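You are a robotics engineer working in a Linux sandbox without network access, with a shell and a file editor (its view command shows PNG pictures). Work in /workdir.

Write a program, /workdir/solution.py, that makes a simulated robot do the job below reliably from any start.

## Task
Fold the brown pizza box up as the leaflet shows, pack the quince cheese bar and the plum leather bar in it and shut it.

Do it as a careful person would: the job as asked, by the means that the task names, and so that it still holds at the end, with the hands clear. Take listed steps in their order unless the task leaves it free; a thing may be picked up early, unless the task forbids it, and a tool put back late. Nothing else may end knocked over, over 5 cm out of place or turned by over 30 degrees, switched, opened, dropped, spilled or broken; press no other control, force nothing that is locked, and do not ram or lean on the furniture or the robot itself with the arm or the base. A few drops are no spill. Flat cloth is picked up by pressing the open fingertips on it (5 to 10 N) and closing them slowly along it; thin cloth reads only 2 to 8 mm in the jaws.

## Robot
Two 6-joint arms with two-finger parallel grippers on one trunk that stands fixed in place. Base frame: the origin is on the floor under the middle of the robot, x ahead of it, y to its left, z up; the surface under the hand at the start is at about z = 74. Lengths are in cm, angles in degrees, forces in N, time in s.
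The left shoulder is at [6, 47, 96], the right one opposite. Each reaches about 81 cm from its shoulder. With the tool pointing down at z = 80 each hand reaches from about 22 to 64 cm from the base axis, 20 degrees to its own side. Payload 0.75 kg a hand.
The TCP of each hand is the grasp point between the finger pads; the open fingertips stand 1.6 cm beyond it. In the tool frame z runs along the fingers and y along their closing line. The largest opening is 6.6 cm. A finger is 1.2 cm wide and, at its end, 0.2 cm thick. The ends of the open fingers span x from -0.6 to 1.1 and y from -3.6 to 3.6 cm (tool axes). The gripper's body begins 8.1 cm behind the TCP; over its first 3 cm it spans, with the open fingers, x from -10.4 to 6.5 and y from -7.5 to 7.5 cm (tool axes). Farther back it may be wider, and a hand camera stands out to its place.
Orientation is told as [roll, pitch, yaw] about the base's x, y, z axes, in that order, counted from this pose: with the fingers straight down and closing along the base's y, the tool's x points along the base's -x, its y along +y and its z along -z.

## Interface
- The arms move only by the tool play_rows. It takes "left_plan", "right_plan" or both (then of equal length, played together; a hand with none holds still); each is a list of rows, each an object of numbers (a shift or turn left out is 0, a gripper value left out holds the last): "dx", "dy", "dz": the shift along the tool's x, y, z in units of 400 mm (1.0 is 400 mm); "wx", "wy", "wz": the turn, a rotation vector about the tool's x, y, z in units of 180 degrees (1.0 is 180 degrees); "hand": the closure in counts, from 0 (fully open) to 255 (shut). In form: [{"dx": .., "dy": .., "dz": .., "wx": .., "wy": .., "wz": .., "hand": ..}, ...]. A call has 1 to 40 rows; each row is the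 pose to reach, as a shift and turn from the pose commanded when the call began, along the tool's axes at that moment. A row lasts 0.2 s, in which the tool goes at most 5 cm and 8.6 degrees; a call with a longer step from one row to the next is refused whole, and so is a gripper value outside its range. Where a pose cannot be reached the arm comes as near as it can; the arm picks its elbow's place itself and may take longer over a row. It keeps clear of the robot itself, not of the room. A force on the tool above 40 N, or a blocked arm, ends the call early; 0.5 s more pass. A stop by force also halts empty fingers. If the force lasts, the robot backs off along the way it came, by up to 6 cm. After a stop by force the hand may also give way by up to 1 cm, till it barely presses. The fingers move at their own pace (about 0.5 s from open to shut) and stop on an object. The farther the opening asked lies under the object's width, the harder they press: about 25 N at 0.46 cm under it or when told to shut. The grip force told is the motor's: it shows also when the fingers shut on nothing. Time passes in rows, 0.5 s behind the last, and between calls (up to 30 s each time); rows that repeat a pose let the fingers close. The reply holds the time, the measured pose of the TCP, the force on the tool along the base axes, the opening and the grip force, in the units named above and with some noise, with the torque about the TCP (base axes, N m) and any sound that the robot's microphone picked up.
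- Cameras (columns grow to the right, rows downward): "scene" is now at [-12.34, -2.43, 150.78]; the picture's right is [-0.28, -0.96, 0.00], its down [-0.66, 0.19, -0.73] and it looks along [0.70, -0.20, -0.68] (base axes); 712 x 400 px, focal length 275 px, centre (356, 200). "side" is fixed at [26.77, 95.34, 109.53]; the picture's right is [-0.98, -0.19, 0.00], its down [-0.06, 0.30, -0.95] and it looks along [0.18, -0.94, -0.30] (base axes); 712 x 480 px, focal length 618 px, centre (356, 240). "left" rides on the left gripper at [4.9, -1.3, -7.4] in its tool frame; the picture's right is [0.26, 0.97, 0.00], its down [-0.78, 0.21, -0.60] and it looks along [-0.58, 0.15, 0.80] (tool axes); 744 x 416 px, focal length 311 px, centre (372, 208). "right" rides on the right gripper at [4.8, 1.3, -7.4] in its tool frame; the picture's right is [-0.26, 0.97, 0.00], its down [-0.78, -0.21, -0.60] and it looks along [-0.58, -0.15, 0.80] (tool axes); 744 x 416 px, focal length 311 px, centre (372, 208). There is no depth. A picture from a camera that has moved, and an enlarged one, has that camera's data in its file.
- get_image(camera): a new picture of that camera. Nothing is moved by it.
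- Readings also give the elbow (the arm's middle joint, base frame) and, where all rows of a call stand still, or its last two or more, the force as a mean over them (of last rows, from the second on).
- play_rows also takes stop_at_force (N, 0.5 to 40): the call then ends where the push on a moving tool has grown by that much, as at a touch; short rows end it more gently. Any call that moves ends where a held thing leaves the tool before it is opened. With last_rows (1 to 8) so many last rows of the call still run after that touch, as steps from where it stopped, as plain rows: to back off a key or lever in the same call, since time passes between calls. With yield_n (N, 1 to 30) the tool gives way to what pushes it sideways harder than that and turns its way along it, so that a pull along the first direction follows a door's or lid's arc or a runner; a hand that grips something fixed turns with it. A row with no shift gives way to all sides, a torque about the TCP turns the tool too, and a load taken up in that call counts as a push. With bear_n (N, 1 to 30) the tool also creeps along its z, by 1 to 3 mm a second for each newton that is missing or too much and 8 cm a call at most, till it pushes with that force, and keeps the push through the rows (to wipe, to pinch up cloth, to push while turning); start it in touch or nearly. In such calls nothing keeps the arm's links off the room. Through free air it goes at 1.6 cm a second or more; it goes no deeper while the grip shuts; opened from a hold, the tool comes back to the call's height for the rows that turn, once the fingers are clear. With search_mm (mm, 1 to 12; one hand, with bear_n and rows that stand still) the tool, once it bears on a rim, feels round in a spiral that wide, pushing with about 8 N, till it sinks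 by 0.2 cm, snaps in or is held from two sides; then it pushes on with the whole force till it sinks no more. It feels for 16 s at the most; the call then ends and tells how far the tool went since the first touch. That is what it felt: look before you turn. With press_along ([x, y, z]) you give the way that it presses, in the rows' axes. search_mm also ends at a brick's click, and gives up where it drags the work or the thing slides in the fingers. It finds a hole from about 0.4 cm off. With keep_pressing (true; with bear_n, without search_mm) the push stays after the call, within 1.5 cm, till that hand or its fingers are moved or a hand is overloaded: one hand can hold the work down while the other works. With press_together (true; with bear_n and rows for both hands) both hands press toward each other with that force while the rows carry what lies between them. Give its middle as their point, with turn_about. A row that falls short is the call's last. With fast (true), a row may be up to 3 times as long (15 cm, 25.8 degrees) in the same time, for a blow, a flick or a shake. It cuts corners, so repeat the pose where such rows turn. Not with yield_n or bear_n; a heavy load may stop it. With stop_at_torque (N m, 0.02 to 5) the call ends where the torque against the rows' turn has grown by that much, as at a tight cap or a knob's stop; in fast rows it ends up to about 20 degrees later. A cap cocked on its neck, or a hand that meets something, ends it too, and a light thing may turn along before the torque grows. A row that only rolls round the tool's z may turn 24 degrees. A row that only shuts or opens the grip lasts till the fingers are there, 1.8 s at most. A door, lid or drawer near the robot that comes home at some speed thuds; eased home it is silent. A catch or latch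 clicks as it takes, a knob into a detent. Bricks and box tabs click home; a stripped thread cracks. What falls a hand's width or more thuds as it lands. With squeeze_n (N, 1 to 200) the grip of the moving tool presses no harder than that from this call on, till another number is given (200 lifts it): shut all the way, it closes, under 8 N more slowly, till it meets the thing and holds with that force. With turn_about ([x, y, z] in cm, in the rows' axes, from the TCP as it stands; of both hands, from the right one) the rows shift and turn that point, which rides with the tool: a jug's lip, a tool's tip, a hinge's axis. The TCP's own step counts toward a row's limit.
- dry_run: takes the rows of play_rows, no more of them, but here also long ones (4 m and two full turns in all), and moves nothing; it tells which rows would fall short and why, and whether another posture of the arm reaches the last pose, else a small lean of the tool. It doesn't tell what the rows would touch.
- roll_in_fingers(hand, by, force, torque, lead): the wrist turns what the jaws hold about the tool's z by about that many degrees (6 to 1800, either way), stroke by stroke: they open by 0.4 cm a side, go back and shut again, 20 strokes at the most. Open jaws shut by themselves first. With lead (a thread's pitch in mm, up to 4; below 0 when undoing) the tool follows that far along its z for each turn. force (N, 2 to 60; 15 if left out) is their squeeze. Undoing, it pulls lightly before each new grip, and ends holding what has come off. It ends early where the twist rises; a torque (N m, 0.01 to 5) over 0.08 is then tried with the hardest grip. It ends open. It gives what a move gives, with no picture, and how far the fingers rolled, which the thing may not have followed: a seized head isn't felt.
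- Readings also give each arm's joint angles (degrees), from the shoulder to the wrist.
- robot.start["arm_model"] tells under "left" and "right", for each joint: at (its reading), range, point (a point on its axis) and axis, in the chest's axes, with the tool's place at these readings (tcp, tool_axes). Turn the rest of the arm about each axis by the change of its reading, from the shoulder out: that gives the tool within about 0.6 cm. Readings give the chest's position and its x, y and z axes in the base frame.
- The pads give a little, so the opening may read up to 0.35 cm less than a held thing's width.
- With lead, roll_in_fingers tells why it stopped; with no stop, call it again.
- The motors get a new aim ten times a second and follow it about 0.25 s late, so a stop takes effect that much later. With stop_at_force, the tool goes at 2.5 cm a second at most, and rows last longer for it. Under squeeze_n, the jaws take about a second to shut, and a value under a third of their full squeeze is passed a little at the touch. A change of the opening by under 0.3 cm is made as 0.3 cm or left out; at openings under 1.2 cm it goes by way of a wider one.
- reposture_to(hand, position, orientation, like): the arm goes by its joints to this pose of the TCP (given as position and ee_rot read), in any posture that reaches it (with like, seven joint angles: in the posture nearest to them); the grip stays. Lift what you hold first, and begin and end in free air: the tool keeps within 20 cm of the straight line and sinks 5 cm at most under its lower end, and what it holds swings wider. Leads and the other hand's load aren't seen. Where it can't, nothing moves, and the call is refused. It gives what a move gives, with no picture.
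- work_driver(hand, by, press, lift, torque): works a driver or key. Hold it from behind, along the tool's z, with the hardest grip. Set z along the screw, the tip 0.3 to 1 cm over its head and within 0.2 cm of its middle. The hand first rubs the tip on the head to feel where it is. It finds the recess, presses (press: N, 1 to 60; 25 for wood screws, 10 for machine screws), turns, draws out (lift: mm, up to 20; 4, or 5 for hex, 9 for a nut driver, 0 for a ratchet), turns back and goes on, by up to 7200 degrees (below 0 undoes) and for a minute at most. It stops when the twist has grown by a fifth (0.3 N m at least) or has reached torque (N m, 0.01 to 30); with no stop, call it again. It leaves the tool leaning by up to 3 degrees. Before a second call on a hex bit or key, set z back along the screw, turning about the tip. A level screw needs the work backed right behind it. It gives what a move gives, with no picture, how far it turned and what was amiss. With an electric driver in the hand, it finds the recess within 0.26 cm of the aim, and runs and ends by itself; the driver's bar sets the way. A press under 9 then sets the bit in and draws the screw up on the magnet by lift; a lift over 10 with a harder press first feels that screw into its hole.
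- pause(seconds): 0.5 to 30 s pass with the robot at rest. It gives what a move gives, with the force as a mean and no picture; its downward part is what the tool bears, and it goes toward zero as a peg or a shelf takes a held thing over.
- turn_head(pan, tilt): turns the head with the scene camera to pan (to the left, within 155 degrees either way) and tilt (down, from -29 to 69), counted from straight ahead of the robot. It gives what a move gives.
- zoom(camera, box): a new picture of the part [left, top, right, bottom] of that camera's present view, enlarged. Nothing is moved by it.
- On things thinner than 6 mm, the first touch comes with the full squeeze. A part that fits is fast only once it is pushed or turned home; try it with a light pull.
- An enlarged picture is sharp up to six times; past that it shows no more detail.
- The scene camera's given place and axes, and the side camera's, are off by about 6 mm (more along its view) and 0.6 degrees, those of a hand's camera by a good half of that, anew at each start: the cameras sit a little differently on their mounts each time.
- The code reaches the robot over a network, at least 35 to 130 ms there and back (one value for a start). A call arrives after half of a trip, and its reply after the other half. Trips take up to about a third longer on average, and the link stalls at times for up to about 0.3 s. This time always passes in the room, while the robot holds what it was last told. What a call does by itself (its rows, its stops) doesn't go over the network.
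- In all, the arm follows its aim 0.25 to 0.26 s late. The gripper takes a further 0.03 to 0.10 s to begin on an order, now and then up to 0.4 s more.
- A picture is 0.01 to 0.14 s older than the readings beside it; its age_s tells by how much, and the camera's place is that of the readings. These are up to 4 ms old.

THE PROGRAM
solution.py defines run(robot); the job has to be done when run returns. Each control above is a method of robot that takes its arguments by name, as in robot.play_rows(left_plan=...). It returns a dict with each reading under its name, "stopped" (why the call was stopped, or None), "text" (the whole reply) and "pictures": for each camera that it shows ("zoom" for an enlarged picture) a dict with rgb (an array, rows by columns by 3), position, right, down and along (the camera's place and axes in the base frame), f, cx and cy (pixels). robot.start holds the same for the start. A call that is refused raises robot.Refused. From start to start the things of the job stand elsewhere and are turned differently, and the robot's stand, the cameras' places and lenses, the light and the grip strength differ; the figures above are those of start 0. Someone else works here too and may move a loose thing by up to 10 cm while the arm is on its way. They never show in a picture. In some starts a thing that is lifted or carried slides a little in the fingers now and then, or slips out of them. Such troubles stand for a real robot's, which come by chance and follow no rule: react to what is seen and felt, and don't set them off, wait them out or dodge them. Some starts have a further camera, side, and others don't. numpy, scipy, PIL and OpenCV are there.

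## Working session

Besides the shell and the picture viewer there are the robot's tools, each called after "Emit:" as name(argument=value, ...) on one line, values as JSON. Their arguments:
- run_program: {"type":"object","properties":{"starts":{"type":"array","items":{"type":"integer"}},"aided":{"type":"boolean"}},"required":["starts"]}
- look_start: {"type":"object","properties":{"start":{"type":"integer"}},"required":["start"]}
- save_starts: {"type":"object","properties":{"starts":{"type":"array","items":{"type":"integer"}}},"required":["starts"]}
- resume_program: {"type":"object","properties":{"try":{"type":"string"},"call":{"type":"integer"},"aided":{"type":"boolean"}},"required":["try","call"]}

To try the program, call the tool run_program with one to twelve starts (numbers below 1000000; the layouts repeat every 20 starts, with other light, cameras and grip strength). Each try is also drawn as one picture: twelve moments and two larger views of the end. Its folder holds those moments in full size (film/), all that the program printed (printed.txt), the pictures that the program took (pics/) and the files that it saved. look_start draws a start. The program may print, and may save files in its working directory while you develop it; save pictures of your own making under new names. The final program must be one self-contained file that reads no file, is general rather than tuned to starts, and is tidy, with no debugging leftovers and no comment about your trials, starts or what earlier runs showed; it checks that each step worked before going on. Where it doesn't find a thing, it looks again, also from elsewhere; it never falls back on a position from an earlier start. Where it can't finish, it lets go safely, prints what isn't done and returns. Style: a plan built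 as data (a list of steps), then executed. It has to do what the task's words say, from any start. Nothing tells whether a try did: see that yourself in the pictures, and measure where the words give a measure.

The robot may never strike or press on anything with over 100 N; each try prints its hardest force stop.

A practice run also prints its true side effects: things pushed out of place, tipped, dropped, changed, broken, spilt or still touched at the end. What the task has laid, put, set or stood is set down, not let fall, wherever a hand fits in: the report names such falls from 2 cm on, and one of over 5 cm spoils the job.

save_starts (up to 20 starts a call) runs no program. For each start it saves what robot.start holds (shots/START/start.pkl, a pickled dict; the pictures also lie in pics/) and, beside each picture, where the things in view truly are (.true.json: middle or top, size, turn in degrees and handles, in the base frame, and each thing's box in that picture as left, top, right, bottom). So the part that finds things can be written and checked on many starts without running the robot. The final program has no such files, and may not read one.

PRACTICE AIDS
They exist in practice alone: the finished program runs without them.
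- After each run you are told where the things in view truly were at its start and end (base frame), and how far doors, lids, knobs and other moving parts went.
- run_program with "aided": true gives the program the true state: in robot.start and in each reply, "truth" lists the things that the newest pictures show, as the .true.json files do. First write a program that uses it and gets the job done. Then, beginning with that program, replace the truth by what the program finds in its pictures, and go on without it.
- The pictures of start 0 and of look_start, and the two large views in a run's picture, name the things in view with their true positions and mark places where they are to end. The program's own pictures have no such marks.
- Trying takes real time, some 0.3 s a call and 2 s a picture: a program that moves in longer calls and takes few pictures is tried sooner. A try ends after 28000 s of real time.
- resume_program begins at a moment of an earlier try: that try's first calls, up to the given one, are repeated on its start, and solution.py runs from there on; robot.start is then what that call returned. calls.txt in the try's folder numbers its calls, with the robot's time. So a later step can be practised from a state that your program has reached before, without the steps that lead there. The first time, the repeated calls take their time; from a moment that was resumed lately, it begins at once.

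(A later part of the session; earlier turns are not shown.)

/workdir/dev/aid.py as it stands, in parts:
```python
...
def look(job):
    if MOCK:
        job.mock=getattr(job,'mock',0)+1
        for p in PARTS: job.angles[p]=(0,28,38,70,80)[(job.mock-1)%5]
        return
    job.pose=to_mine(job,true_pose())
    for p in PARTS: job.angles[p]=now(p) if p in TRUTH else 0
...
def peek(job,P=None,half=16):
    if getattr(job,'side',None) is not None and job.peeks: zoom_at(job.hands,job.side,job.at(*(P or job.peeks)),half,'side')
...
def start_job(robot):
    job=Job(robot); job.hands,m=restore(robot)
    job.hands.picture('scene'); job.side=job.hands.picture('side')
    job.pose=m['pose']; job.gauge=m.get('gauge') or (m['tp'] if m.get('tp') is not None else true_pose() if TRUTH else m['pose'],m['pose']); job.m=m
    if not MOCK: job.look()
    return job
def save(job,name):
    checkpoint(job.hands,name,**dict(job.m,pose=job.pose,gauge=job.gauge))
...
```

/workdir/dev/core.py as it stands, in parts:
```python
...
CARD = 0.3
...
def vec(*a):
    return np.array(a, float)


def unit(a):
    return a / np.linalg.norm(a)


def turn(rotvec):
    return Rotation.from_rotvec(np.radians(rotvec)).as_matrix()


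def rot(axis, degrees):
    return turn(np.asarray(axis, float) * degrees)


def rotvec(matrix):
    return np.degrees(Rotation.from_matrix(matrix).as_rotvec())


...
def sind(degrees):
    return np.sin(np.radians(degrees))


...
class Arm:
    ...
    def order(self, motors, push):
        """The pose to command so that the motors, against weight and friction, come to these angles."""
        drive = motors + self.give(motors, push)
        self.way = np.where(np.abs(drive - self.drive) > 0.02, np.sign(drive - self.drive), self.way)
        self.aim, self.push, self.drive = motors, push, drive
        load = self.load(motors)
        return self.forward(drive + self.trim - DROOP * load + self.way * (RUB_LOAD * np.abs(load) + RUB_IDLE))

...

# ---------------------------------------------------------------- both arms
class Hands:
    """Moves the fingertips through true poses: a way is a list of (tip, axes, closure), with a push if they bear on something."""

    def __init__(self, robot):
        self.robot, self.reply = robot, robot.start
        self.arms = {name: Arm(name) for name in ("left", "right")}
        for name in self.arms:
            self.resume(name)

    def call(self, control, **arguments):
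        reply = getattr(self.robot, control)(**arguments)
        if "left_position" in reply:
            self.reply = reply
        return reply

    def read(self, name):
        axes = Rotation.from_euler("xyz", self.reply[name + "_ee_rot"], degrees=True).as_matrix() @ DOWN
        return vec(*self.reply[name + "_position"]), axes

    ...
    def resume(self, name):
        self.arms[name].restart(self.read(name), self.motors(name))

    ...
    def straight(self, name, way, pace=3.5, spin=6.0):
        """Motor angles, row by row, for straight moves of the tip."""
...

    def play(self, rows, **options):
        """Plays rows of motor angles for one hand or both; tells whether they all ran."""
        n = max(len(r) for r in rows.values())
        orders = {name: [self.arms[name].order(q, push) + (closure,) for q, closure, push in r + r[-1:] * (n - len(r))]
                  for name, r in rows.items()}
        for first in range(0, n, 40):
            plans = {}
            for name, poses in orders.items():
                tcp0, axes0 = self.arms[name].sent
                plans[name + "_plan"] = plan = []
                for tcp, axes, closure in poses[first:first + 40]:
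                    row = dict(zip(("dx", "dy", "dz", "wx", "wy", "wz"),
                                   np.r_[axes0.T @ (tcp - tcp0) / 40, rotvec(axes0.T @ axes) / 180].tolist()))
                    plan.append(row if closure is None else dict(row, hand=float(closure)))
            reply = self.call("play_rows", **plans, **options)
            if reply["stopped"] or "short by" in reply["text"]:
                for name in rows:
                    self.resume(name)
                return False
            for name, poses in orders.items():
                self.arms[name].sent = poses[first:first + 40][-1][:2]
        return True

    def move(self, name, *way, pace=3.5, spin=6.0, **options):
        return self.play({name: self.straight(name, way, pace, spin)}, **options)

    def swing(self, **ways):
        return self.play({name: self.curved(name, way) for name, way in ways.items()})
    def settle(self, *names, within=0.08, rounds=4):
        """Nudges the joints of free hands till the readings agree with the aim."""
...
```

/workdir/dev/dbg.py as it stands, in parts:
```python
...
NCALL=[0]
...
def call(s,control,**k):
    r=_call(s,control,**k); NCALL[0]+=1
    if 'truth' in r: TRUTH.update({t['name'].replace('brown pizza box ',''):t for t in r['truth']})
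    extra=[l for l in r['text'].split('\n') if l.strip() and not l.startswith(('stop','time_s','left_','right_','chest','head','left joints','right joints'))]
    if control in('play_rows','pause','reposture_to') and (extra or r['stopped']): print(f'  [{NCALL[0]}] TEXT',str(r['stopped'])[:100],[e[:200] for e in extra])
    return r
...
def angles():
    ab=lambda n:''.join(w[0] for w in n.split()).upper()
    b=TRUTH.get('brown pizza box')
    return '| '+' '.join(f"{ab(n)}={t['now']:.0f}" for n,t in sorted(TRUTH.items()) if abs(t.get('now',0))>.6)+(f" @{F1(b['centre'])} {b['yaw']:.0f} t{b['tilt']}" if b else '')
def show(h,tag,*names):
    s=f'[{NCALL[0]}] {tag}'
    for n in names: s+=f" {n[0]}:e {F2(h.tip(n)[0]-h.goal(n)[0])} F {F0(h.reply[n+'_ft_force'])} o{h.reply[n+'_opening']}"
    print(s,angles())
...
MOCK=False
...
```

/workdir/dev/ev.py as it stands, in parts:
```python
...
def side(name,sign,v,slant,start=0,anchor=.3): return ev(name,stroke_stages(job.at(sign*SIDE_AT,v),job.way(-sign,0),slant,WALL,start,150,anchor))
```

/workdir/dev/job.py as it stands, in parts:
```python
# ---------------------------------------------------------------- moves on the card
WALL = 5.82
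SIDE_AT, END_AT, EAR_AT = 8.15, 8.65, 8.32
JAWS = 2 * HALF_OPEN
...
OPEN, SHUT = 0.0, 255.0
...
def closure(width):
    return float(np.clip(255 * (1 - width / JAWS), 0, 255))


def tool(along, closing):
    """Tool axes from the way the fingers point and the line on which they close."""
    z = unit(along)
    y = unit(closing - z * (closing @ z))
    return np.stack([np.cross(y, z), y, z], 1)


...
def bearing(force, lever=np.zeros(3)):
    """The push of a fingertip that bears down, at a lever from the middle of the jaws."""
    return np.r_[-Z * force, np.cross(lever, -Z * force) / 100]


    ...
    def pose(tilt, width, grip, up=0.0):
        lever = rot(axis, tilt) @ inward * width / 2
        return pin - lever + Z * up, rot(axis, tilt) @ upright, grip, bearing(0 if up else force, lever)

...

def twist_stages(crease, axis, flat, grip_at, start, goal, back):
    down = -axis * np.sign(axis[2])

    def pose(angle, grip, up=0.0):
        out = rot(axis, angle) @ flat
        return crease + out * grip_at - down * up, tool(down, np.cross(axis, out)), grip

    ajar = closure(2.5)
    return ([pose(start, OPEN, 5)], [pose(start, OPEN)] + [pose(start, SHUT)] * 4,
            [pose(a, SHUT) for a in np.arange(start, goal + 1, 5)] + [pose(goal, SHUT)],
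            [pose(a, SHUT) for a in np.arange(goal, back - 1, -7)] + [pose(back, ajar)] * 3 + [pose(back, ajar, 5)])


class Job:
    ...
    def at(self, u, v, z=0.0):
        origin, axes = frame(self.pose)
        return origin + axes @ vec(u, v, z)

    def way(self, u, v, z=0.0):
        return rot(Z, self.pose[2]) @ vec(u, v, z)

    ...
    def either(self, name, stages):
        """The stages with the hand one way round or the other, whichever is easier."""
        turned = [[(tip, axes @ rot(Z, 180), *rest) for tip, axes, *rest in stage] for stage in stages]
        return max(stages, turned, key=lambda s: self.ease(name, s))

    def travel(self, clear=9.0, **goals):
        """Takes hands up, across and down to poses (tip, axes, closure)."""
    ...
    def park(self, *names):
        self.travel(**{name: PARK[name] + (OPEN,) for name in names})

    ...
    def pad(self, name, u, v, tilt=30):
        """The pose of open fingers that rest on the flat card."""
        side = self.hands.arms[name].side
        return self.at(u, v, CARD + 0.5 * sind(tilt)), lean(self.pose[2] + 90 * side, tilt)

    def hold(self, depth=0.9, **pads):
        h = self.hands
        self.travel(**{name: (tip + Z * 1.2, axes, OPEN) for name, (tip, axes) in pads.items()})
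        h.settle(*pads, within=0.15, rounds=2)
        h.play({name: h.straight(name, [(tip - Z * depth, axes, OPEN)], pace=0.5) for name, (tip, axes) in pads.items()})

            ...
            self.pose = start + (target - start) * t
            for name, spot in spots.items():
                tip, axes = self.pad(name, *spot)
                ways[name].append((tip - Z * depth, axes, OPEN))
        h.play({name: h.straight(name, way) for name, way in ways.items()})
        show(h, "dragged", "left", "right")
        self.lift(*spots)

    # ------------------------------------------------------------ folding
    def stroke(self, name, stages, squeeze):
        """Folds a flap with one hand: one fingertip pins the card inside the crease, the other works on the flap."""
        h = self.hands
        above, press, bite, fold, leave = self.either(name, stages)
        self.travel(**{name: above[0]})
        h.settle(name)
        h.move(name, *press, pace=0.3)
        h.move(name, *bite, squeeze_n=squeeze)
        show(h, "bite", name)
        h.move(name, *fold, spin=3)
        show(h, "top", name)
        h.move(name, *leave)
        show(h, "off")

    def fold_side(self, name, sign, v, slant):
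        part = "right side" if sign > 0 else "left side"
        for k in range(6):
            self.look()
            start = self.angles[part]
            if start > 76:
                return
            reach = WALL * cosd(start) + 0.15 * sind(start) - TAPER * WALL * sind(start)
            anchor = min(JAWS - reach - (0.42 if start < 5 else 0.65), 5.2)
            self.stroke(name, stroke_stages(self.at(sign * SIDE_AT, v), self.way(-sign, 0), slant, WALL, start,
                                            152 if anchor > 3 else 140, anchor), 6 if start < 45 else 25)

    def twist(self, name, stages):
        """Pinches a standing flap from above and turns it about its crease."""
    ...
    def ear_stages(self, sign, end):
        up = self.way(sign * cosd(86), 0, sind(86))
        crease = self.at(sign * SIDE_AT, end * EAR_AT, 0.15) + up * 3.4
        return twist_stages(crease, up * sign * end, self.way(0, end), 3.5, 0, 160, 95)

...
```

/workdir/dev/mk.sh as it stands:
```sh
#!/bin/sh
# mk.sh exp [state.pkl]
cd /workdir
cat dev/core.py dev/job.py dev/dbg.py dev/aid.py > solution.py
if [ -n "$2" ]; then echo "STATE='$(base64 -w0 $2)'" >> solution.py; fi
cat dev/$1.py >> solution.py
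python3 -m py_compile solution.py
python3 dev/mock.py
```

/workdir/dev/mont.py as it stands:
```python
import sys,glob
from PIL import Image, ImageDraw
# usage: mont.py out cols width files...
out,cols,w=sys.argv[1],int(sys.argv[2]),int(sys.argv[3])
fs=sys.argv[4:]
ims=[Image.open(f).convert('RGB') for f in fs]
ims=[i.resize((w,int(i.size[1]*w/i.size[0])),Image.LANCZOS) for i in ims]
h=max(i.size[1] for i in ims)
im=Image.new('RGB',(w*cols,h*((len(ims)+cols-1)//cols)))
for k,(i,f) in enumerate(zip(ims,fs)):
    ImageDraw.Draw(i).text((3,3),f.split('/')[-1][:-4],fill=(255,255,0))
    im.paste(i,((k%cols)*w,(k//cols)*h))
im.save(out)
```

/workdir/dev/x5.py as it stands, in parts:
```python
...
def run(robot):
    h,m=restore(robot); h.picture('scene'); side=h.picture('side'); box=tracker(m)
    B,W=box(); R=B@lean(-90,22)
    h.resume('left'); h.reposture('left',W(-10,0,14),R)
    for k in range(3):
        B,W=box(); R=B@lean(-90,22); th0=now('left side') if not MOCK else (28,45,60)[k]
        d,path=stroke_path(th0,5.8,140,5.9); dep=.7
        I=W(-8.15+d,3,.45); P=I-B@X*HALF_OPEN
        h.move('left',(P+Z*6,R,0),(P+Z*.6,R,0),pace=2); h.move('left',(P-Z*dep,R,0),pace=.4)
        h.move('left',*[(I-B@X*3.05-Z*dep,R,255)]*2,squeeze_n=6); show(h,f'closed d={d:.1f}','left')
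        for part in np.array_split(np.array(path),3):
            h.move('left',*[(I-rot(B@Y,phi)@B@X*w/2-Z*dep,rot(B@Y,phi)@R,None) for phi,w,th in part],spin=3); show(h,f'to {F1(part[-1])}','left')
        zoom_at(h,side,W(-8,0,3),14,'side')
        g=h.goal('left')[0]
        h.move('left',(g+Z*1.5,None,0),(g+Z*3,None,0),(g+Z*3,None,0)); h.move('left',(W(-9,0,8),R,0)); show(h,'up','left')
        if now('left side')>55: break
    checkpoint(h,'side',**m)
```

```bash
cd /workdir; python3 - <<'E'
s=open('dev/job.py').read()
s=s.replace('''def twist_stages(''','''def prise_stages(crease, inward, slant, tilt, goal=58):
    """Jaws take an ear by its edges, the inner fingertip in the slit beside it, and turn it up with its side."""
    axis, upright, low = np.cross(Z, inward), tool(rot(inward, slant) @ -Z, inward), Z * 0.5 * abs(sind(slant))
    bite = closure(EAR_WIDE - 0.7)

    def landing(high, grip, force=0.0):
        return crease - inward * 2.85 + low + Z * high, rot(axis, tilt) @ upright, grip, bearing(force)

    def turned(angle, grip, force, up=0.0):
        return (crease + Z * (CARD / 2 + up) + rot(axis, angle) @ (low - inward * 2.95 - Z * CARD / 2), rot(axis, angle) @ upright, grip,
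                bearing(force, rot(axis, angle) @ inward * min(2.6, angle / 4)))

    return ([landing(1.0, OPEN)], [landing(0.4, OPEN), landing(0.15, OPEN), landing(0.15, OPEN, 7)], [landing(0.15, bite, 7)] * 6,
            [turned(a, bite, 8) for a in np.r_[0, 1, 2:goal + 1:2.0, goal]],
            [turned(goal, OPEN, 0, 0.3)] * 2 + [turned(goal, OPEN, 0, 1.0), turned(goal - 10, OPEN, 0, 7.0)])


def twist_stages(''')
s=s.replace("WALL = 5.82\n","WALL, EAR_WIDE = 5.82, 5.3\n")
s=s.replace('''    def fold_side(self, name, sign, v, slant):
        part = "right side" if sign > 0 else "left side"
''','''    def prise(self, name, sign, v, slant):
        h = self.hands
        for tilt in (-2.5, -3.5, -1.5):
            above, press, bite, fold, leave = self.either(name, prise_stages(self.at(sign * SIDE_AT, v), self.way(-sign, 0), slant, tilt))
            self.travel(**{name: above[0]})
            h.settle(name)
            h.move(name, *press, pace=0.3)
            h.move(name, *bite, squeeze_n=20)
            show(h, "bite", name)
            if abs(h.reply[name + "_opening"] - EAR_WIDE + 0.13) < 0.2 or MOCK:
                for part in np.array_split(np.arange(len(fold)), 4):
                    h.move(name, *[fold[i] for i in part], spin=3)
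                    show(h, "fold", name)
                h.move(name, *leave)
                show(h, "off")
                return
            h.move(name, press[1], press[1], above[0])

    def fold_side(self, name, sign, v, slant):
        part = "right side" if sign > 0 else "left side"
''')
s=s.replace('''        h.move(name, *fold, spin=3)
        show(h, "top", name)
        h.move(name, *leave)
        show(h, "off")

    def prise''','''        for part in np.array_split(np.arange(len(fold)), 4):
            h.move(name, *[fold[i] for i in part], spin=3)
            show(h, "fold", name)
        self.peek()
        h.move(name, *leave)
        show(h, "off")

    def prise''')
s=s.replace("        for k in range(6):\n            self.look()\n            start = self.angles[part]\n            if start > 76:","        for k in range(3):\n            self.look()\n            start = self.angles[part]\n            if start > 76 or start < 5:")
s=s.replace("6 if start < 45 else 25)","12 if start < 45 else 25)")
open('dev/job.py','w').write(s)
E
cat > dev/y1.py <<'E'
def run(robot):
    job=start_job(robot); h=job.hands; job.peeks=(8,6,3)
    job.prise('left',1,10.6,14)
    save(job,'p1'); job.mock=1
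    job.fold_side('left',1,6.5,6)
    save(job,'far')
E
sh dev/mk.sh y1 runs/025_start0/state_s1.pkl
```

```text
mock ok
```

Emit:
resume_program(try="025_start0", call=65, aided=true)

```text
start 0: the program ran to its end; ended at 212 s after 52 calls; force stops 0; side effects: none; picture: runs/031_start0/film.png
truly, at the start (base frame, cm): brown pizza box middle [42.2, 10.4, 74.1], turned -10.0 degrees; quince cheese bar middle [37.3, -24.0, 74.8], turned -64.0 degrees; brown pizza box inside top [42.2, 10.5, 74.3], turned -10.0 degrees; plum leather bar middle [63.2, -18.3, 74.8], turned -99.0 degrees; brown pizza box left front ear middle [29.3, 1.3, 74.1], turned to -0.0 degrees (shut 90.0, open 0.0); brown pizza box left side middle [31.3, 12.3, 74.1], turned to -0.0 degrees (shut 90.0, open 0.0); brown pizza box inner wall middle [39.0, -7.4, 74.1], turned to -0.0 degrees (shut 90.0, open 0.0); brown pizza box front wall middle [40.1, -1.0, 74.1], turned to -0.0 degrees (shut 90.0, open 0.0); brown pizza box wall top middle [39.5, -4.2, 74.1], turned to -0.0 degrees (shut 90.0, open 0.0); brown pizza box left back ear middle [33.3, 23.4, 74.1], turned to 0.0 degrees (shut 90.0, open 0.0); brown pizza box back wall middle [44.2, 21.8, 74.1], turned to -0.0 degrees (shut 90.0, open 0.0); brown pizza box right front ear middle [51.0, -2.7, 74.1], turned to -0.0 degrees (shut 90.0, open 0.0); brown pizza box right side middle [53.1, 8.4, 74.1], turned to -0.0 degrees (shut 90.0, open 0.0); brown pizza box left lid wing middle [36.5, 34.8, 74.1], turned to 0.0 degrees (shut 90.0, open 0.0); brown pizza box right back ear middle [55.0, 19.5, 74.1], turned to 0.0 degrees (shut 90.0, open 0.0)
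truly, at the end (base frame, cm): brown pizza box middle [34.7, 2.1, 74.2], turned 1.0 degrees; quince cheese bar middle [50.8, -29.0, 74.8], turned -91.0 degrees; brown pizza box inside top [34.7, 2.3, 74.3], turned 1.0 degrees; plum leather bar middle [63.2, -18.3, 74.8], turned -99.0 degrees; brown pizza box right back ear middle [43.3, 13.5, 77.0], turned to -0.9 degrees (shut 90.0, open 0.0); brown pizza box right side middle [43.5, 2.3, 77.0], turned to 77.8 degrees (shut 90.0, open 0.0); brown pizza box back wall middle [34.5, 13.7, 74.2], turned to 0.0 degrees (shut 90.0, open 0.0); brown pizza box right front ear middle [43.7, -9.0, 77.0], turned to -0.9 degrees (shut 90.0, open 0.0); brown pizza box right lid wing middle [44.3, 25.3, 74.2], turned to 0.1 degrees (shut 90.0, open 0.0); brown pizza box lid middle [34.4, 24.8, 74.2], turned to -0.0 degrees (shut 90.0, open 0.0); brown pizza box left back ear middle [23.5, 13.2, 74.2], turned to 0.4 degrees (shut 90.0, open 0.0); brown pizza box front wall middle [34.9, -9.4, 74.2], turned to 0.0 degrees (shut 90.0, open 0.0); brown pizza box left side middle [23.6, 2.0, 74.2], turned to 0.7 degrees (shut 90.0, open 0.0); brown pizza box wall top middle [34.9, -12.7, 74.2], turned to 0.0 degrees (shut 90.0, open 0.0); brown pizza box left lid wing middle [24.4, 25.0, 74.2], turned to 0.7 degrees (shut 90.0, open 0.0); brown pizza box left front ear middle [23.8, -9.3, 74.2], turned to 0.7 degrees (shut 90.0, open 0.0)
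truly, parts that move: brown pizza box left front ear turns from 90 (shut) to 0 (open) degrees: -0 at the start, -0 to 0.8 on the way, 0.7 at the end; brown pizza box left side turns from 90 (shut) to 0 (open) degrees: -0 at the start, -0 to 0.8 on the way, 0.7 at the end; brown pizza box inner wall turns from 90 (shut) to 0 (open) degrees: -0 at the start, -0 to -0 on the way, -0 at the end; brown pizza box front wall turns from 90 (shut) to 0 (open) degrees: -0 at the start, -0 to 0.3 on the way, 0 at the end; brown pizza box wall top turns from 90 (shut) to 0 (open) degrees: -0 at the start, -0 to 0.1 on the way, 0 at the end; brown pizza box left back ear turns from 90 (shut) to 0 (open) degrees: 0 at the start, 0 to 0.4 on the way, 0.4 at the end; brown pizza box back wall turns from 90 (shut) to 0 (open) degrees: -0 at the start, -0.5 to 0.2 on the way, 0 at the end; brown pizza box right front ear turns from 90 (shut) to 0 (open) degrees: -0 at the start, -0.9 to -0 on the way, -0.9 at the end
[73] bite l:e 0.13,0.04,0.03 F -1,1,11 o5.15 |  @37.0,3.4,74.2 -3 t0
[74] fold l:e -0.02,0.16,0.01 F 11,-8,0 o5.15 | RBE=-1 RS=12 @37.0,3.4,74.2 -3 t0
[75] fold l:e -0.03,0.33,-0.05 F 7,-6,2 o5.15 | RBE=-2 RS=26 @37.1,3.3,74.2 -2 t0
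[76] fold l:e 0.14,0.25,-0.16 F -2,3,15 o5.12 | RBE=-2 RS=42 @37.6,2.9,74.2 -1 t0
[77] fold l:e 0.25,0.27,-0.13 F 1,2,15 o5.12 | RBE=-3 RS=56 @37.6,2.9,74.2 -1 t0
[78] off | RBE=1 RS=25 @37.6,2.5,74.2 -1 t0
== checkpoint p1 at call 78 t=131.7
[83] bite l:e 0.20,-0.14,0.06 F 14,-14,0 o5.53 | RBE=1 RS=25 @37.5,2.5,74.1 -1 t0
[84] fold l:e 0.19,-0.01,-0.03 F 11,-10,1 o5.29 | RBE=1 RS=38 @37.4,2.5,74.1 -1 t0
[85] fold l:e 0.18,0.19,-0.09 F 10,-9,-1 o5.04 | RBE=1 RS=50 @37.3,2.6,74.1 -1 t0
[86] fold l:e 0.25,0.23,-0.10 F 1,1,16 o4.97 | RBE=1 RS=64 @37.2,2.6,74.1 -1 t0
  [87] TEXT stopped in row 8 (left hand): the held thing left the tool; the commanded pose is now the measured o []
[87] fold l:e 0.00,0.00,0.00 F -1,3,1 o4.75 | RBE=1 RS=76 @37.3,2.5,74.1 -1 t0
[89] off | RBE=1 RS=38 @36.8,2.5,74.2 -1 t0
[97] bite l:e 0.15,0.20,0.02 F 14,-12,-0 o5.46 | RBE=1 RS=39 @36.8,2.6,74.1 -1 t0
[98] fold l:e 0.10,0.52,-0.05 F 10,-10,1 o4.84 | RBE=1 RS=59 @36.5,2.7,74.1 -1 t0
[99] fold l:e 0.34,0.62,0.31 F 5,-4,4 o3.72 | RBE=1 RS=76 @35.9,2.8,74.1 0 t0
  [100] TEXT stopped in row 13 (left hand): the held thing left the tool; the commanded pose is now the measured  []
[100] fold l:e 0.00,0.00,0.00 F -2,2,2 o1.72 | RBE=1 RS=110 @36.0,2.7,74.1 -1 t0
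[101] fold l:e 0.13,0.23,0.01 F 3,-3,7 o0.97 | LFE=1 LLW=1 LS=1 RS=118 @35.9,2.3,74.1 0 t0
[103] off | LFE=1 LLW=1 LS=1 RS=66 @35.5,2.2,74.2 0 t0
[111] bite l:e -0.03,0.13,0.02 F 10,-12,-1 o5.5 | LFE=1 LLW=1 LS=1 RS=70 @35.7,2.1,74.1 0 t0
[112] fold l:e -0.04,0.35,-0.05 F 9,-11,0 o4.6 | LFE=1 LLW=1 LS=1 RS=90 @35.6,2.2,74.1 0 t0
[113] fold l:e 0.03,0.52,-0.11 F 7,-9,-1 o3.35 | LFE=1 LLW=1 LS=1 RS=111 @35.4,2.3,74.1 1 t0
[114] fold l:e 0.19,0.58,-0.14 F 2,3,12 o2.38 | LFE=1 LLW=1 LS=1 RS=127 @35.0,2.2,74.1 1 t0
[115] fold l:e 0.44,0.61,0.03 F 5,-0,12 o1.85 | LFE=1 LLW=1 LS=1 RBE=-1 RFE=-1 RS=135 @35.0,2.2,74.1 1 t0
[117] off | LFE=1 LLW=1 LS=1 RBE=-1 RFE=-1 RS=78 @34.7,2.1,74.2 1 t0
== checkpoint far at call 117 t=212.2
```

```bash
cd /workdir; ls runs/031_start0/pics | tail; python3 dev/mont.py tmp/a.png 3 500 $(ls runs/031_start0/pics/*zoom.png | tail -3); grep -n "" runs/031_start0/calls.txt | sed -n '86,88p' | cut -c1-400
```

```text
085_scene.json
085_scene.png
086_side.json
086_side.png
112_zoom.json
112_zoom.png
128_zoom.json
128_zoom.png
145_zoom.json
145_zoom.png
86:86 148.7 s play_rows
87:87 151.6 s play_rows
88:88 151.7 s zoom
```

View /workdir/tmp/a.png

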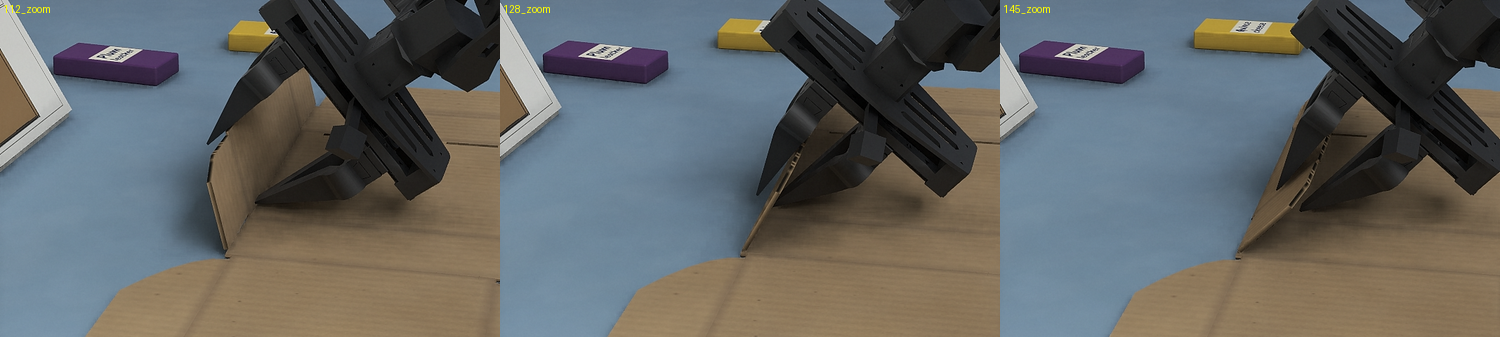

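```bash
cd /workdir
python3 - <<'E'
s=open('dev/core.py').read()
old=s[s.index('    def play(self, rows, **options):'):s.index('    def move(self, name')]
new='''    def play(self, rows, **options):
        """Plays rows of motor angles for one hand or both; tells whether they all ran."""
        n = max(len(r) for r in rows.values())
        orders = {name: [self.arms[name].order(q, push) + (closure,) for q, closure, push in r + r[-1:] * (n - len(r))]
                  for name, r in rows.items()}
        first = 0
        while first < n:
            plans = {name + "_plan": plan_rows(self.arms[name].sent, poses[first:first + 40]) for name, poses in orders.items()}
            reply = self.call("play_rows", **plans, **options)
            slipped = re.search(r"row (\\d+).*left the tool", reply["stopped"] or "")
            if slipped:
                first += int(slipped[1]) - 1
                for name, poses in orders.items():
                    self.arms[name].sent = self.read(name)
                    poses[first:first] = halfway(self.arms[name].sent, poses[first]),
                n += 1
            elif reply["stopped"] or "short by" in reply["text"]:
                for name in rows:
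                    self.resume(name)
                return False
            else:
                for name, poses in orders.items():
                    self.arms[name].sent = poses[first:first + 40][-1][:2]
                first += 40
        return True

'''
s=s.replace(old,new)
s=s.replace('''# ---------------------------------------------------------------- both arms
''','''# ---------------------------------------------------------------- both arms
def plan_rows(start, poses):
    """Poses (tcp, axes, closure) as the rows that the robot takes."""
    tcp0, axes0 = start
    rows = []
    for tcp, axes, closure in poses:
        row = dict(zip(("dx", "dy", "dz", "wx", "wy", "wz"), np.r_[axes0.T @ (tcp - tcp0) / 40, rotvec(axes0.T @ axes) / 180].tolist()))
        rows.append(row if closure is None else dict(row, hand=float(closure)))
    return rows


def halfway(start, pose):
    return (start[0] + pose[0]) / 2, start[1] @ turn(rotvec(start[1].T @ pose[1]) / 2), pose[2]


''')
s="import re\n\n"+s
open('dev/core.py','w').write(s)
s=open('dev/job.py').read()
old=s[s.index('    def hold(self, depth'):s.index('    # ------------------------------------------------------------ folding')]
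new='''    def hold(self, force=8.0, **pads):
        h = self.hands
        self.travel(**{name: (tip + Z * 1.2, axes, OPEN) for name, (tip, axes) in pads.items()})
        h.settle(*pads, within=0.15, rounds=2)
        h.play({name: h.straight(name, [(tip, axes, OPEN), (tip, axes, OPEN, bearing(force))], pace=0.5) for name, (tip, axes) in pads.items()})

    def lift(self, *names, by=3.0):
        h = self.hands
        h.play({name: h.straight(name, [(h.tip(name)[0] + Z * up, None, None) for up in (0.3, by)]) for name in names})

    def drag(self, target):
        h, force = self.hands, 6.0
        spots = {"left": (0, 18), "right": (0, -12)}
        pads = {name: self.pad(name, *spot) for name, spot in spots.items()}
        self.hold(force, **pads)
        start = self.pose
        n = int(max(np.linalg.norm((target - start)[:2]), abs(target[2] - start[2]) / 3) / 0.7) + 1
        ways = {name: [] for name in spots}
        for t in np.arange(1, n + 1) / n:
            self.pose = start + (target - start) * t
            for name, spot in spots.items():
                tip, axes = self.pad(name, *spot)
                slide = unit(tip - (ways[name][-1] if ways[name] else pads[name])[0])
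                ways[name].append((tip, axes, OPEN, bearing(force) + np.r_[slide * force * 0.5, 0, 0, 0]))
        h.play({name: h.straight(name, way + way[-1:]) for name, way in ways.items()})
        show(h, "dragged", "left", "right")
        self.lift(*spots)

'''
s=s.replace(old,new)
s=s.replace("152 if anchor > 3 else 140, anchor), 12","152 if anchor > 3 else 140, anchor, 43 if anchor > 3 else 52), 12")
open('dev/job.py','w').write(s)
E
cat > dev/y1.py <<'E'
def run(robot):
    job=start_job(robot); h=job.hands; job.peeks=(0,0,3)
    job.drag(vec(37.5,1,10)); job.park('left'); job.look(); print(job.pose); job.mock=0
    job.prise('right',-1,-10.6,20); job.mock=1
    job.fold_side('right',-1,-6,20)
    job.drag(vec(37,1,0)); job.look(); print(job.pose)
    save(job,'near')
    job.hold(right=job.pad('right',0,-16))
    for sign in(1,-1):
        job.look(); job.twist('left',job.ear_stages(sign,1)); job.peek()
    job.lift('right'); job.look()
    job.hold(left=job.pad('left',0,18))
    for sign in(1,-1):
        job.look(); job.twist('right',job.ear_stages(sign,-1)); job.peek()
    save(job,'ears')
E
sh dev/mk.sh y1 runs/031_start0/state_far.pkl
```

```text
MOCK: body low/near right [ 31.  -14.3  75.5] [ 34.9 -25.4  74.5]
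MOCK: body low/near right [ 31.  -14.3  75.5] [ 34.9 -25.4  74.5]
mock ok
```

Emit:
resume_program(try="031_start0", call=117, aided=true)

```text
start 0: the program crashed; ended at 314 s after 63 calls; force stops 0; side effects: sweets box front is still touched; sweets box left front ear is still touched; picture: runs/032_start0/film.png
truly, at the start (base frame, cm): brown pizza box middle [42.2, 10.4, 74.1], turned -10.0 degrees; quince cheese bar middle [37.3, -24.0, 74.8], turned -64.0 degrees; brown pizza box inside top [42.2, 10.5, 74.3], turned -10.0 degrees; plum leather bar middle [63.2, -18.3, 74.8], turned -99.0 degrees; brown pizza box left front ear middle [29.3, 1.3, 74.1], turned to -0.0 degrees (shut 90.0, open 0.0); brown pizza box left side middle [31.3, 12.3, 74.1], turned to -0.0 degrees (shut 90.0, open 0.0); brown pizza box inner wall middle [39.0, -7.4, 74.1], turned to -0.0 degrees (shut 90.0, open 0.0); brown pizza box front wall middle [40.1, -1.0, 74.1], turned to -0.0 degrees (shut 90.0, open 0.0); brown pizza box wall top middle [39.5, -4.2, 74.1], turned to -0.0 degrees (shut 90.0, open 0.0); brown pizza box left back ear middle [33.3, 23.4, 74.1], turned to 0.0 degrees (shut 90.0, open 0.0); brown pizza box back wall middle [44.2, 21.8, 74.1], turned to -0.0 degrees (shut 90.0, open 0.0); brown pizza box right front ear middle [51.0, -2.7, 74.1], turned to -0.0 degrees (shut 90.0, open 0.0); brown pizza box right side middle [53.1, 8.4, 74.1], turned to -0.0 degrees (shut 90.0, open 0.0); brown pizza box left lid wing middle [36.5, 34.8, 74.1], turned to 0.0 degrees (shut 90.0, open 0.0); brown pizza box right back ear middle [55.0, 19.5, 74.1], turned to 0.0 degrees (shut 90.0, open 0.0)
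truly, at the end (base frame, cm): brown pizza box middle [39.6, 13.8, 74.2], turned 4.0 degrees; quince cheese bar middle [50.8, -29.0, 74.8], turned -91.0 degrees; brown pizza box inside top [39.6, 14.0, 74.3], turned 4.0 degrees; plum leather bar middle [63.2, -18.3, 74.8], turned -99.0 degrees; brown pizza box left front ear middle [30.0, 1.8, 76.0], turned to -2.1 degrees (shut 90.0, open 0.0); brown pizza box front wall middle [40.5, 2.3, 74.2], turned to -1.1 degrees (shut 90.0, open 0.0); brown pizza box wall top middle [40.7, -0.9, 74.1], turned to 1.2 degrees (shut 90.0, open 0.0); brown pizza box left side middle [29.2, 13.0, 76.0], turned to 38.4 degrees (shut 90.0, open 0.0); brown pizza box inner wall middle [41.0, -4.1, 74.2], turned to 1.1 degrees (shut 90.0, open 0.0); brown pizza box right front ear middle [49.3, 3.3, 77.1], turned to -0.9 degrees (shut 90.0, open 0.0); brown pizza box right side middle [48.4, 14.5, 77.0], turned to 77.3 degrees (shut 90.0, open 0.0); brown pizza box left back ear middle [28.4, 24.3, 76.0], turned to 1.2 degrees (shut 90.0, open 0.0); brown pizza box left lid wing middle [27.9, 36.0, 74.2], turned to 0.7 degrees (shut 90.0, open 0.0); brown pizza box lid middle [37.9, 36.4, 74.2], turned to -0.0 degrees (shut 90.0, open 0.0); brown pizza box back wall middle [38.7, 25.4, 74.2], turned to 0.3 degrees (shut 90.0, open 0.0); brown pizza box lid flap middle [37.0, 46.9, 74.2], turned to 0.2 degrees (shut 90.0, open 0.0)
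truly, parts that move: brown pizza box left front ear turns from 90 (shut) to 0 (open) degrees: -0 at the start, -5.2 to 0.8 on the way, -2.1 at the end; brown pizza box left side turns from 90 (shut) to 0 (open) degrees: -0 at the start, -0 to 56.4 on the way, 38.4 at the end; brown pizza box inner wall turns from 90 (shut) to 0 (open) degrees: -0 at the start, -0 to 1.1 on the way, 1.1 at the end; brown pizza box front wall turns from 90 (shut) to 0 (open) degrees: -0 at the start, -4.5 to 0.3 on the way, -1.1 at the end; brown pizza box wall top turns from 90 (shut) to 0 (open) degrees: -0 at the start, -0 to 1.3 on the way, 1.2 at the end; brown pizza box left back ear turns from 90 (shut) to 0 (open) degrees: 0 at the start, 0 to 1.4 on the way, 1.2 at the end; brown pizza box back wall turns from 90 (shut) to 0 (open) degrees: -0 at the start, -0.5 to 2 on the way, 0.3 at the end; brown pizza box right front ear turns from 90 (shut) to 0 (open) degrees: -0 at the start, -0.9 to -0 on the way, -0.9 at the end
9,-9,15 o5.13 | FW=-2 IW=1 LBE=1 LFE=-2 LLW=1 LS=25 RBE=-1 RFE=-1 RS=77 WT=1 @38.7,9.3,74.2 5 t0
[167] fold r:e -0.41,-0.18,-0.14 F -12,-8,18 o5.12 | FW=-1 IW=1 LBE=1 LFE=-2 LLW=1 LS=38 RBE=-1 RFE=-1 RS=77 WT=1 @38.7,9.3,74.2 5 t0
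[168] fold r:e -0.48,-0.19,-0.06 F -11,-6,24 o5.12 | FW=-1 IW=1 LBE=1 LFE=-3 LLW=1 LS=48 RBE=-1 RFE=-1 RS=77 WT=1 @38.7,9.3,74.2 5 t0
[170] off | BW=1 FW=-4 IW=1 LBE=1 LFE=-1 LLW=1 LS=25 L=1 RBE=-1 RFE=-1 RS=77 WT=1 @39.4,9.3,78.9 3 t11
[177] bite r:e 0.03,-0.38,-0.17 F -6,-10,11 o5.4 | IW=1 LBE=1 LFE=-1 LLW=1 LS=21 RBE=-1 RFE=-1 RS=77 WT=1 @39.7,13.8,74.2 4 t0
[178] fold r:e -0.10,-0.38,-0.26 F -9,-10,12 o5.33 | FW=-1 IW=1 LBE=1 LFE=-1 LLW=1 LS=19 RBE=-1 RFE=-1 RS=77 WT=1 @39.6,13.8,74.2 4 t0
[179] fold r:e -0.13,-0.35,-0.24 F -10,-8,16 o5.16 | FW=-1 IW=1 LBE=1 LFE=-2 LLW=1 LS=26 RBE=-1 RFE=-1 RS=77 WT=1 @39.6,13.8,74.2 4 t0
[180] fold r:e -0.27,-0.32,-0.21 F -13,-12,20 o5.13 | FW=-1 IW=1 LBE=1 LFE=-2 LLW=1 LS=38 RBE=-1 RFE=-1 RS=77 WT=1 @39.6,13.8,74.2 4 t0
Traceback (most recent call last):
  File "solution.py", line 959, in run
    job.fold_side('right',-1,-6,20)
    ~~~~~~~~~~~~~^^^^^^^^^^^^^^^^^^
  File "solution.py", line 797, in fold_side
    self.stroke(name, stroke_stages(self.at(sign * SIDE_AT, v), self.way(-sign, 0), slant, WALL, start,
    ~~~~~~~~~~~^^^^^^^^^^^^^^^^^^^^^^^^^^^^^^^^^^^^^^^^^^^^^^^^^^^^^^^^^^^^^^^^^^^^^^^^^^^^^^^^^^^^^^^^
  File "solution.py", line 764, in stroke
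    h.move(name, *[fold[i] for i in part], spin=3)
    ~~~~~~^^^^^^^^^^^^^^^^^^^^^^^^^^^^^^^^^^^^^^^^
  File "solution.py", line 277, in move
    return self.play({name: self.straight(name, way, pace, spin)}, **options)
                            ~~~~~~~~~~~~~^^^^^^^^^^^^^^^^^^^^^^^
  File "solution.py", line 231, in straight
    q = arm.motors_at(tip0 + (tip - tip0) * t, axes0 @ turn(swing * t), q)
  File "solution.py", line 136, in motors_at
    raise Failed(f"the {self.name} hand does not reach {np.round(tip, 1)}")
<run_path>.Failed: the right hand does not reach [30.4  3.1 76.3]
```

```bash
cd /workdir; head -30 runs/032_start0/printed.txt | cut -c1-200
```

```text
[125] dragged l:e -0.37,-0.63,0.03 F -3,4,11 o6.57 r:e -0.45,0.46,0.08 F -12,-0,16 o6.6 | LFE=1 LLW=1 LS=1 RBE=-1 RFE=-1 RS=77 @37.2,1.2,74.2 7 t0
[37.28  1.62  7.91]
[137] bite r:e -0.28,0.02,0.05 F 2,1,15 o5.15 | LFE=1 LLW=1 RBE=-1 RFE=-1 RS=77 @37.1,1.0,74.2 6 t0
[138] fold r:e -0.13,0.05,0.05 F -6,-4,13 o5.13 | LFE=-1 LLW=1 LS=12 RBE=-1 RFE=-1 RS=77 @37.1,1.1,74.2 7 t0
[139] fold r:e -0.15,0.06,0.03 F -7,-3,16 o5.12 | LFE=-2 LLW=1 LS=28 RBE=-1 RFE=-1 RS=77 @37.1,1.1,74.2 7 t0
[140] fold r:e -0.22,0.10,0.01 F -9,-2,19 o5.12 | FW=-1 LFE=-4 LLW=1 LS=43 RBE=-1 RFE=-1 RS=77 WT=1 @37.1,1.1,74.2 7 t0
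[141] fold r:e -0.29,0.07,0.02 F -10,-2,24 o5.12 | LFE=-4 LLW=1 LS=56 RBE=-1 RFE=-1 RS=77 WT=1 @37.1,1.1,74.2 7 t0
[142] off | BW=1 FW=-4 IW=1 LFE=-2 LLW=1 LS=26 L=1 RBE=-1 RFE=-1 RS=77 WT=1 @38.3,0.4,78.4 4 t9
[150] bite r:e -0.30,-0.18,-0.12 F -2,-1,12 o5.34 | IW=1 LBE=1 LFE=-1 LLW=1 LS=20 RBE=-1 RFE=-1 RS=77 WT=1 @38.2,4.9,74.2 5 t0
[151] fold r:e -0.36,-0.22,-0.19 F -7,-6,13 o5.25 | FW=-1 IW=1 LBE=1 LFE=-1 LLW=1 LS=18 RBE=-1 RFE=-1 RS=77 WT=1 @38.1,4.9,74.2 6 t0
[152] fold r:e -0.42,-0.17,-0.15 F -10,-6,15 o5.13 | FW=-1 IW=1 LBE=1 LFE=-1 LLW=1 LS=25 RBE=-1 RFE=-1 RS=77 WT=1 @38.1,4.9,74.2 6 t0
[153] fold r:e -0.52,-0.17,-0.09 F -11,-5,20 o5.12 | FW=-1 IW=1 LBE=1 LFE=-2 LLW=1 LS=38 RBE=-1 RFE=-1 RS=77 WT=1 @38.1,5.0,74.2 6 t0
[154] fold r:e -0.58,-0.14,-0.02 F -12,-7,25 o5.12 | FW=-1 LBE=1 LFE=-2 LLW=1 LS=48 RBE=-1 RFE=-1 RS=77 WT=1 @38.1,5.0,74.2 6 t0
[156] off | BW=1 FW=-4 IW=1 LBE=1 LFE=-1 LLW=1 LS=26 L=1 RBE=-1 RFE=-1 RS=77 WT=1 @38.7,4.7,78.8 3 t10
[164] bite r:e -0.21,-0.22,-0.14 F -5,-7,9 o5.36 | IW=1 LBE=1 LFE=-1 LLW=1 LS=21 RBE=-1 RFE=-1 RS=77 WT=1 @38.8,9.3,74.2 4 t0
[165] fold r:e -0.25,-0.24,-0.18 F -7,-8,12 o5.28 | FW=-1 IW=1 LBE=1 LFE=-2 LLW=1 LS=19 RBE=-1 RFE=-1 RS=77 WT=1 @38.7,9.3,74.2 5 t0
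[166] fold r:e -0.30,-0.20,-0.17 F -9,-9,15 o5.13 | FW=-2 IW=1 LBE=1 LFE=-2 LLW=1 LS=25 RBE=-1 RFE=-1 RS=77 WT=1 @38.7,9.3,74.2 5 t0
[167] fold r:e -0.41,-0.18,-0.14 F -12,-8,18 o5.12 | FW=-1 IW=1 LBE=1 LFE=-2 LLW=1 LS=38 RBE=-1 RFE=-1 RS=77 WT=1 @38.7,9.3,74.2 5 t0
[168] fold r:e -0.48,-0.19,-0.06 F -11,-6,24 o5.12 | FW=-1 IW=1 LBE=1 LFE=-3 LLW=1 LS=48 RBE=-1 RFE=-1 RS=77 WT=1 @38.7,9.3,74.2 5 t0
[170] off | BW=1 FW=-4 IW=1 LBE=1 LFE=-1 LLW=1 LS=25 L=1 RBE=-1 RFE=-1 RS=77 WT=1 @39.4,9.3,78.9 3 t11
[177] bite r:e 0.03,-0.38,-0.17 F -6,-10,11 o5.4 | IW=1 LBE=1 LFE=-1 LLW=1 LS=21 RBE=-1 RFE=-1 RS=77 WT=1 @39.7,13.8,74.2 4 t0
[178] fold r:e -0.10,-0.38,-0.26 F -9,-10,12 o5.33 | FW=-1 IW=1 LBE=1 LFE=-1 LLW=1 LS=19 RBE=-1 RFE=-1 RS=77 WT=1 @39.6,13.8,74.2 4 t0
[179] fold r:e -0.13,-0.35,-0.24 F -10,-8,16 o5.16 | FW=-1 IW=1 LBE=1 LFE=-2 LLW=1 LS=26 RBE=-1 RFE=-1 RS=77 WT=1 @39.6,13.8,74.2 4 t0
[180] fold r:e -0.27,-0.32,-0.21 F -13,-12,20 o5.13 | FW=-1 IW=1 LBE=1 LFE=-2 LLW=1 LS=38 RBE=-1 RFE=-1 RS=77 WT=1 @39.6,13.8,74.2 4 t0
Traceback (most recent call last):
  File "solution.py", line 959, in run
```

View /workdir/runs/032_start0/film.png

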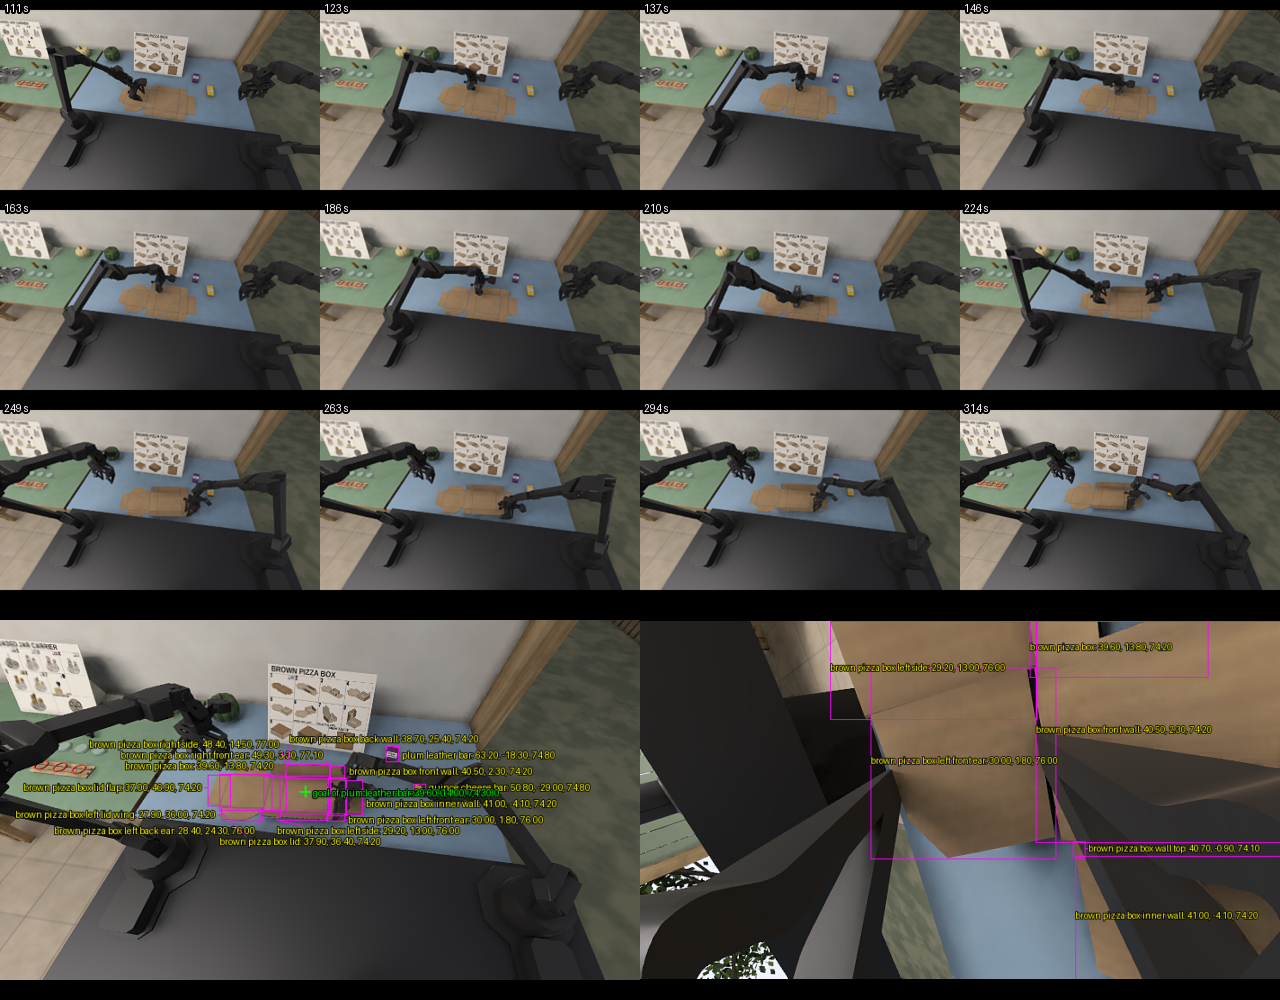

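```bash
cd /workdir; python3 - <<'E'
s=open('dev/job.py').read()
old=s[s.index('            [turned(goal, OPEN, 0, 0.3)] * 2'):s.index('def twist_stages(')]
new='''            [turned(a, bite, 4) for a in np.arange(goal, 23, -4.0)] + [turned(24, OPEN, 0)] * 3
            + [turned(24, OPEN, 0, up) for up in (0.3, 0.6, 1.0, 2.0, 4.0)])


'''
s=s.replace(old,new)
s=s.replace('''        return (crease + Z * (CARD / 2 + up) + rot(axis, angle) @ (low - inward * 2.95 - Z * CARD / 2), rot(axis, angle) @ upright, grip,
                bearing(force, rot(axis, angle) @ inward * min(2.6, angle / 4)))''','''        swing = rot(axis, angle)
        middle = crease + Z * CARD / 2 + swing @ (low - inward * (3.5 if grip == OPEN else 2.95) + Z * (up - CARD / 2))
        return middle, swing @ upright, grip, bearing(force, swing @ inward * min(2.6, angle / 4))''')
s=s.replace('''                for part in np.array_split(np.arange(len(fold)), 4):
                    h.move(name, *[fold[i] for i in part], spin=3)
                    show(h, "fold", name)
                h.move(name, *leave)''','''                h.move(name, *fold, spin=3)
                show(h, "fold", name)
                h.move(name, *leave)''')
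s=s.replace('''        for part in np.array_split(np.arange(len(fold)), 4):
            h.move(name, *[fold[i] for i in part], spin=3)
            show(h, "fold", name)
        self.peek()''','''        h.move(name, *fold, spin=3)
        show(h, "fold", name)
        self.peek()''')
open('dev/job.py','w').write(s)
s=open('dev/dbg.py').read()
s=s.replace("abs(t.get('now',0))>.6","abs(t.get('now',0))>2.5")
s=s.replace("print(f'  [{NCALL[0]}] TEXT',str(r['stopped'])[:100],[e[:200] for e in extra])","print(f'  [{NCALL[0]}] TEXT',str(r['stopped'])[:70 if 'left the' in str(r['stopped']) else 100],*[e[:200] for e in extra])")
open('dev/dbg.py','w').write(s)
E
sh dev/mk.sh y1 runs/031_start0/state_far.pkl
```

```text
MOCK: body low/near right [ 31.  -14.3  75.5] [ 34.9 -25.4  74.5]
MOCK: body low/near right [ 31.  -14.3  75.5] [ 34.9 -25.4  74.5]
mock ok
```

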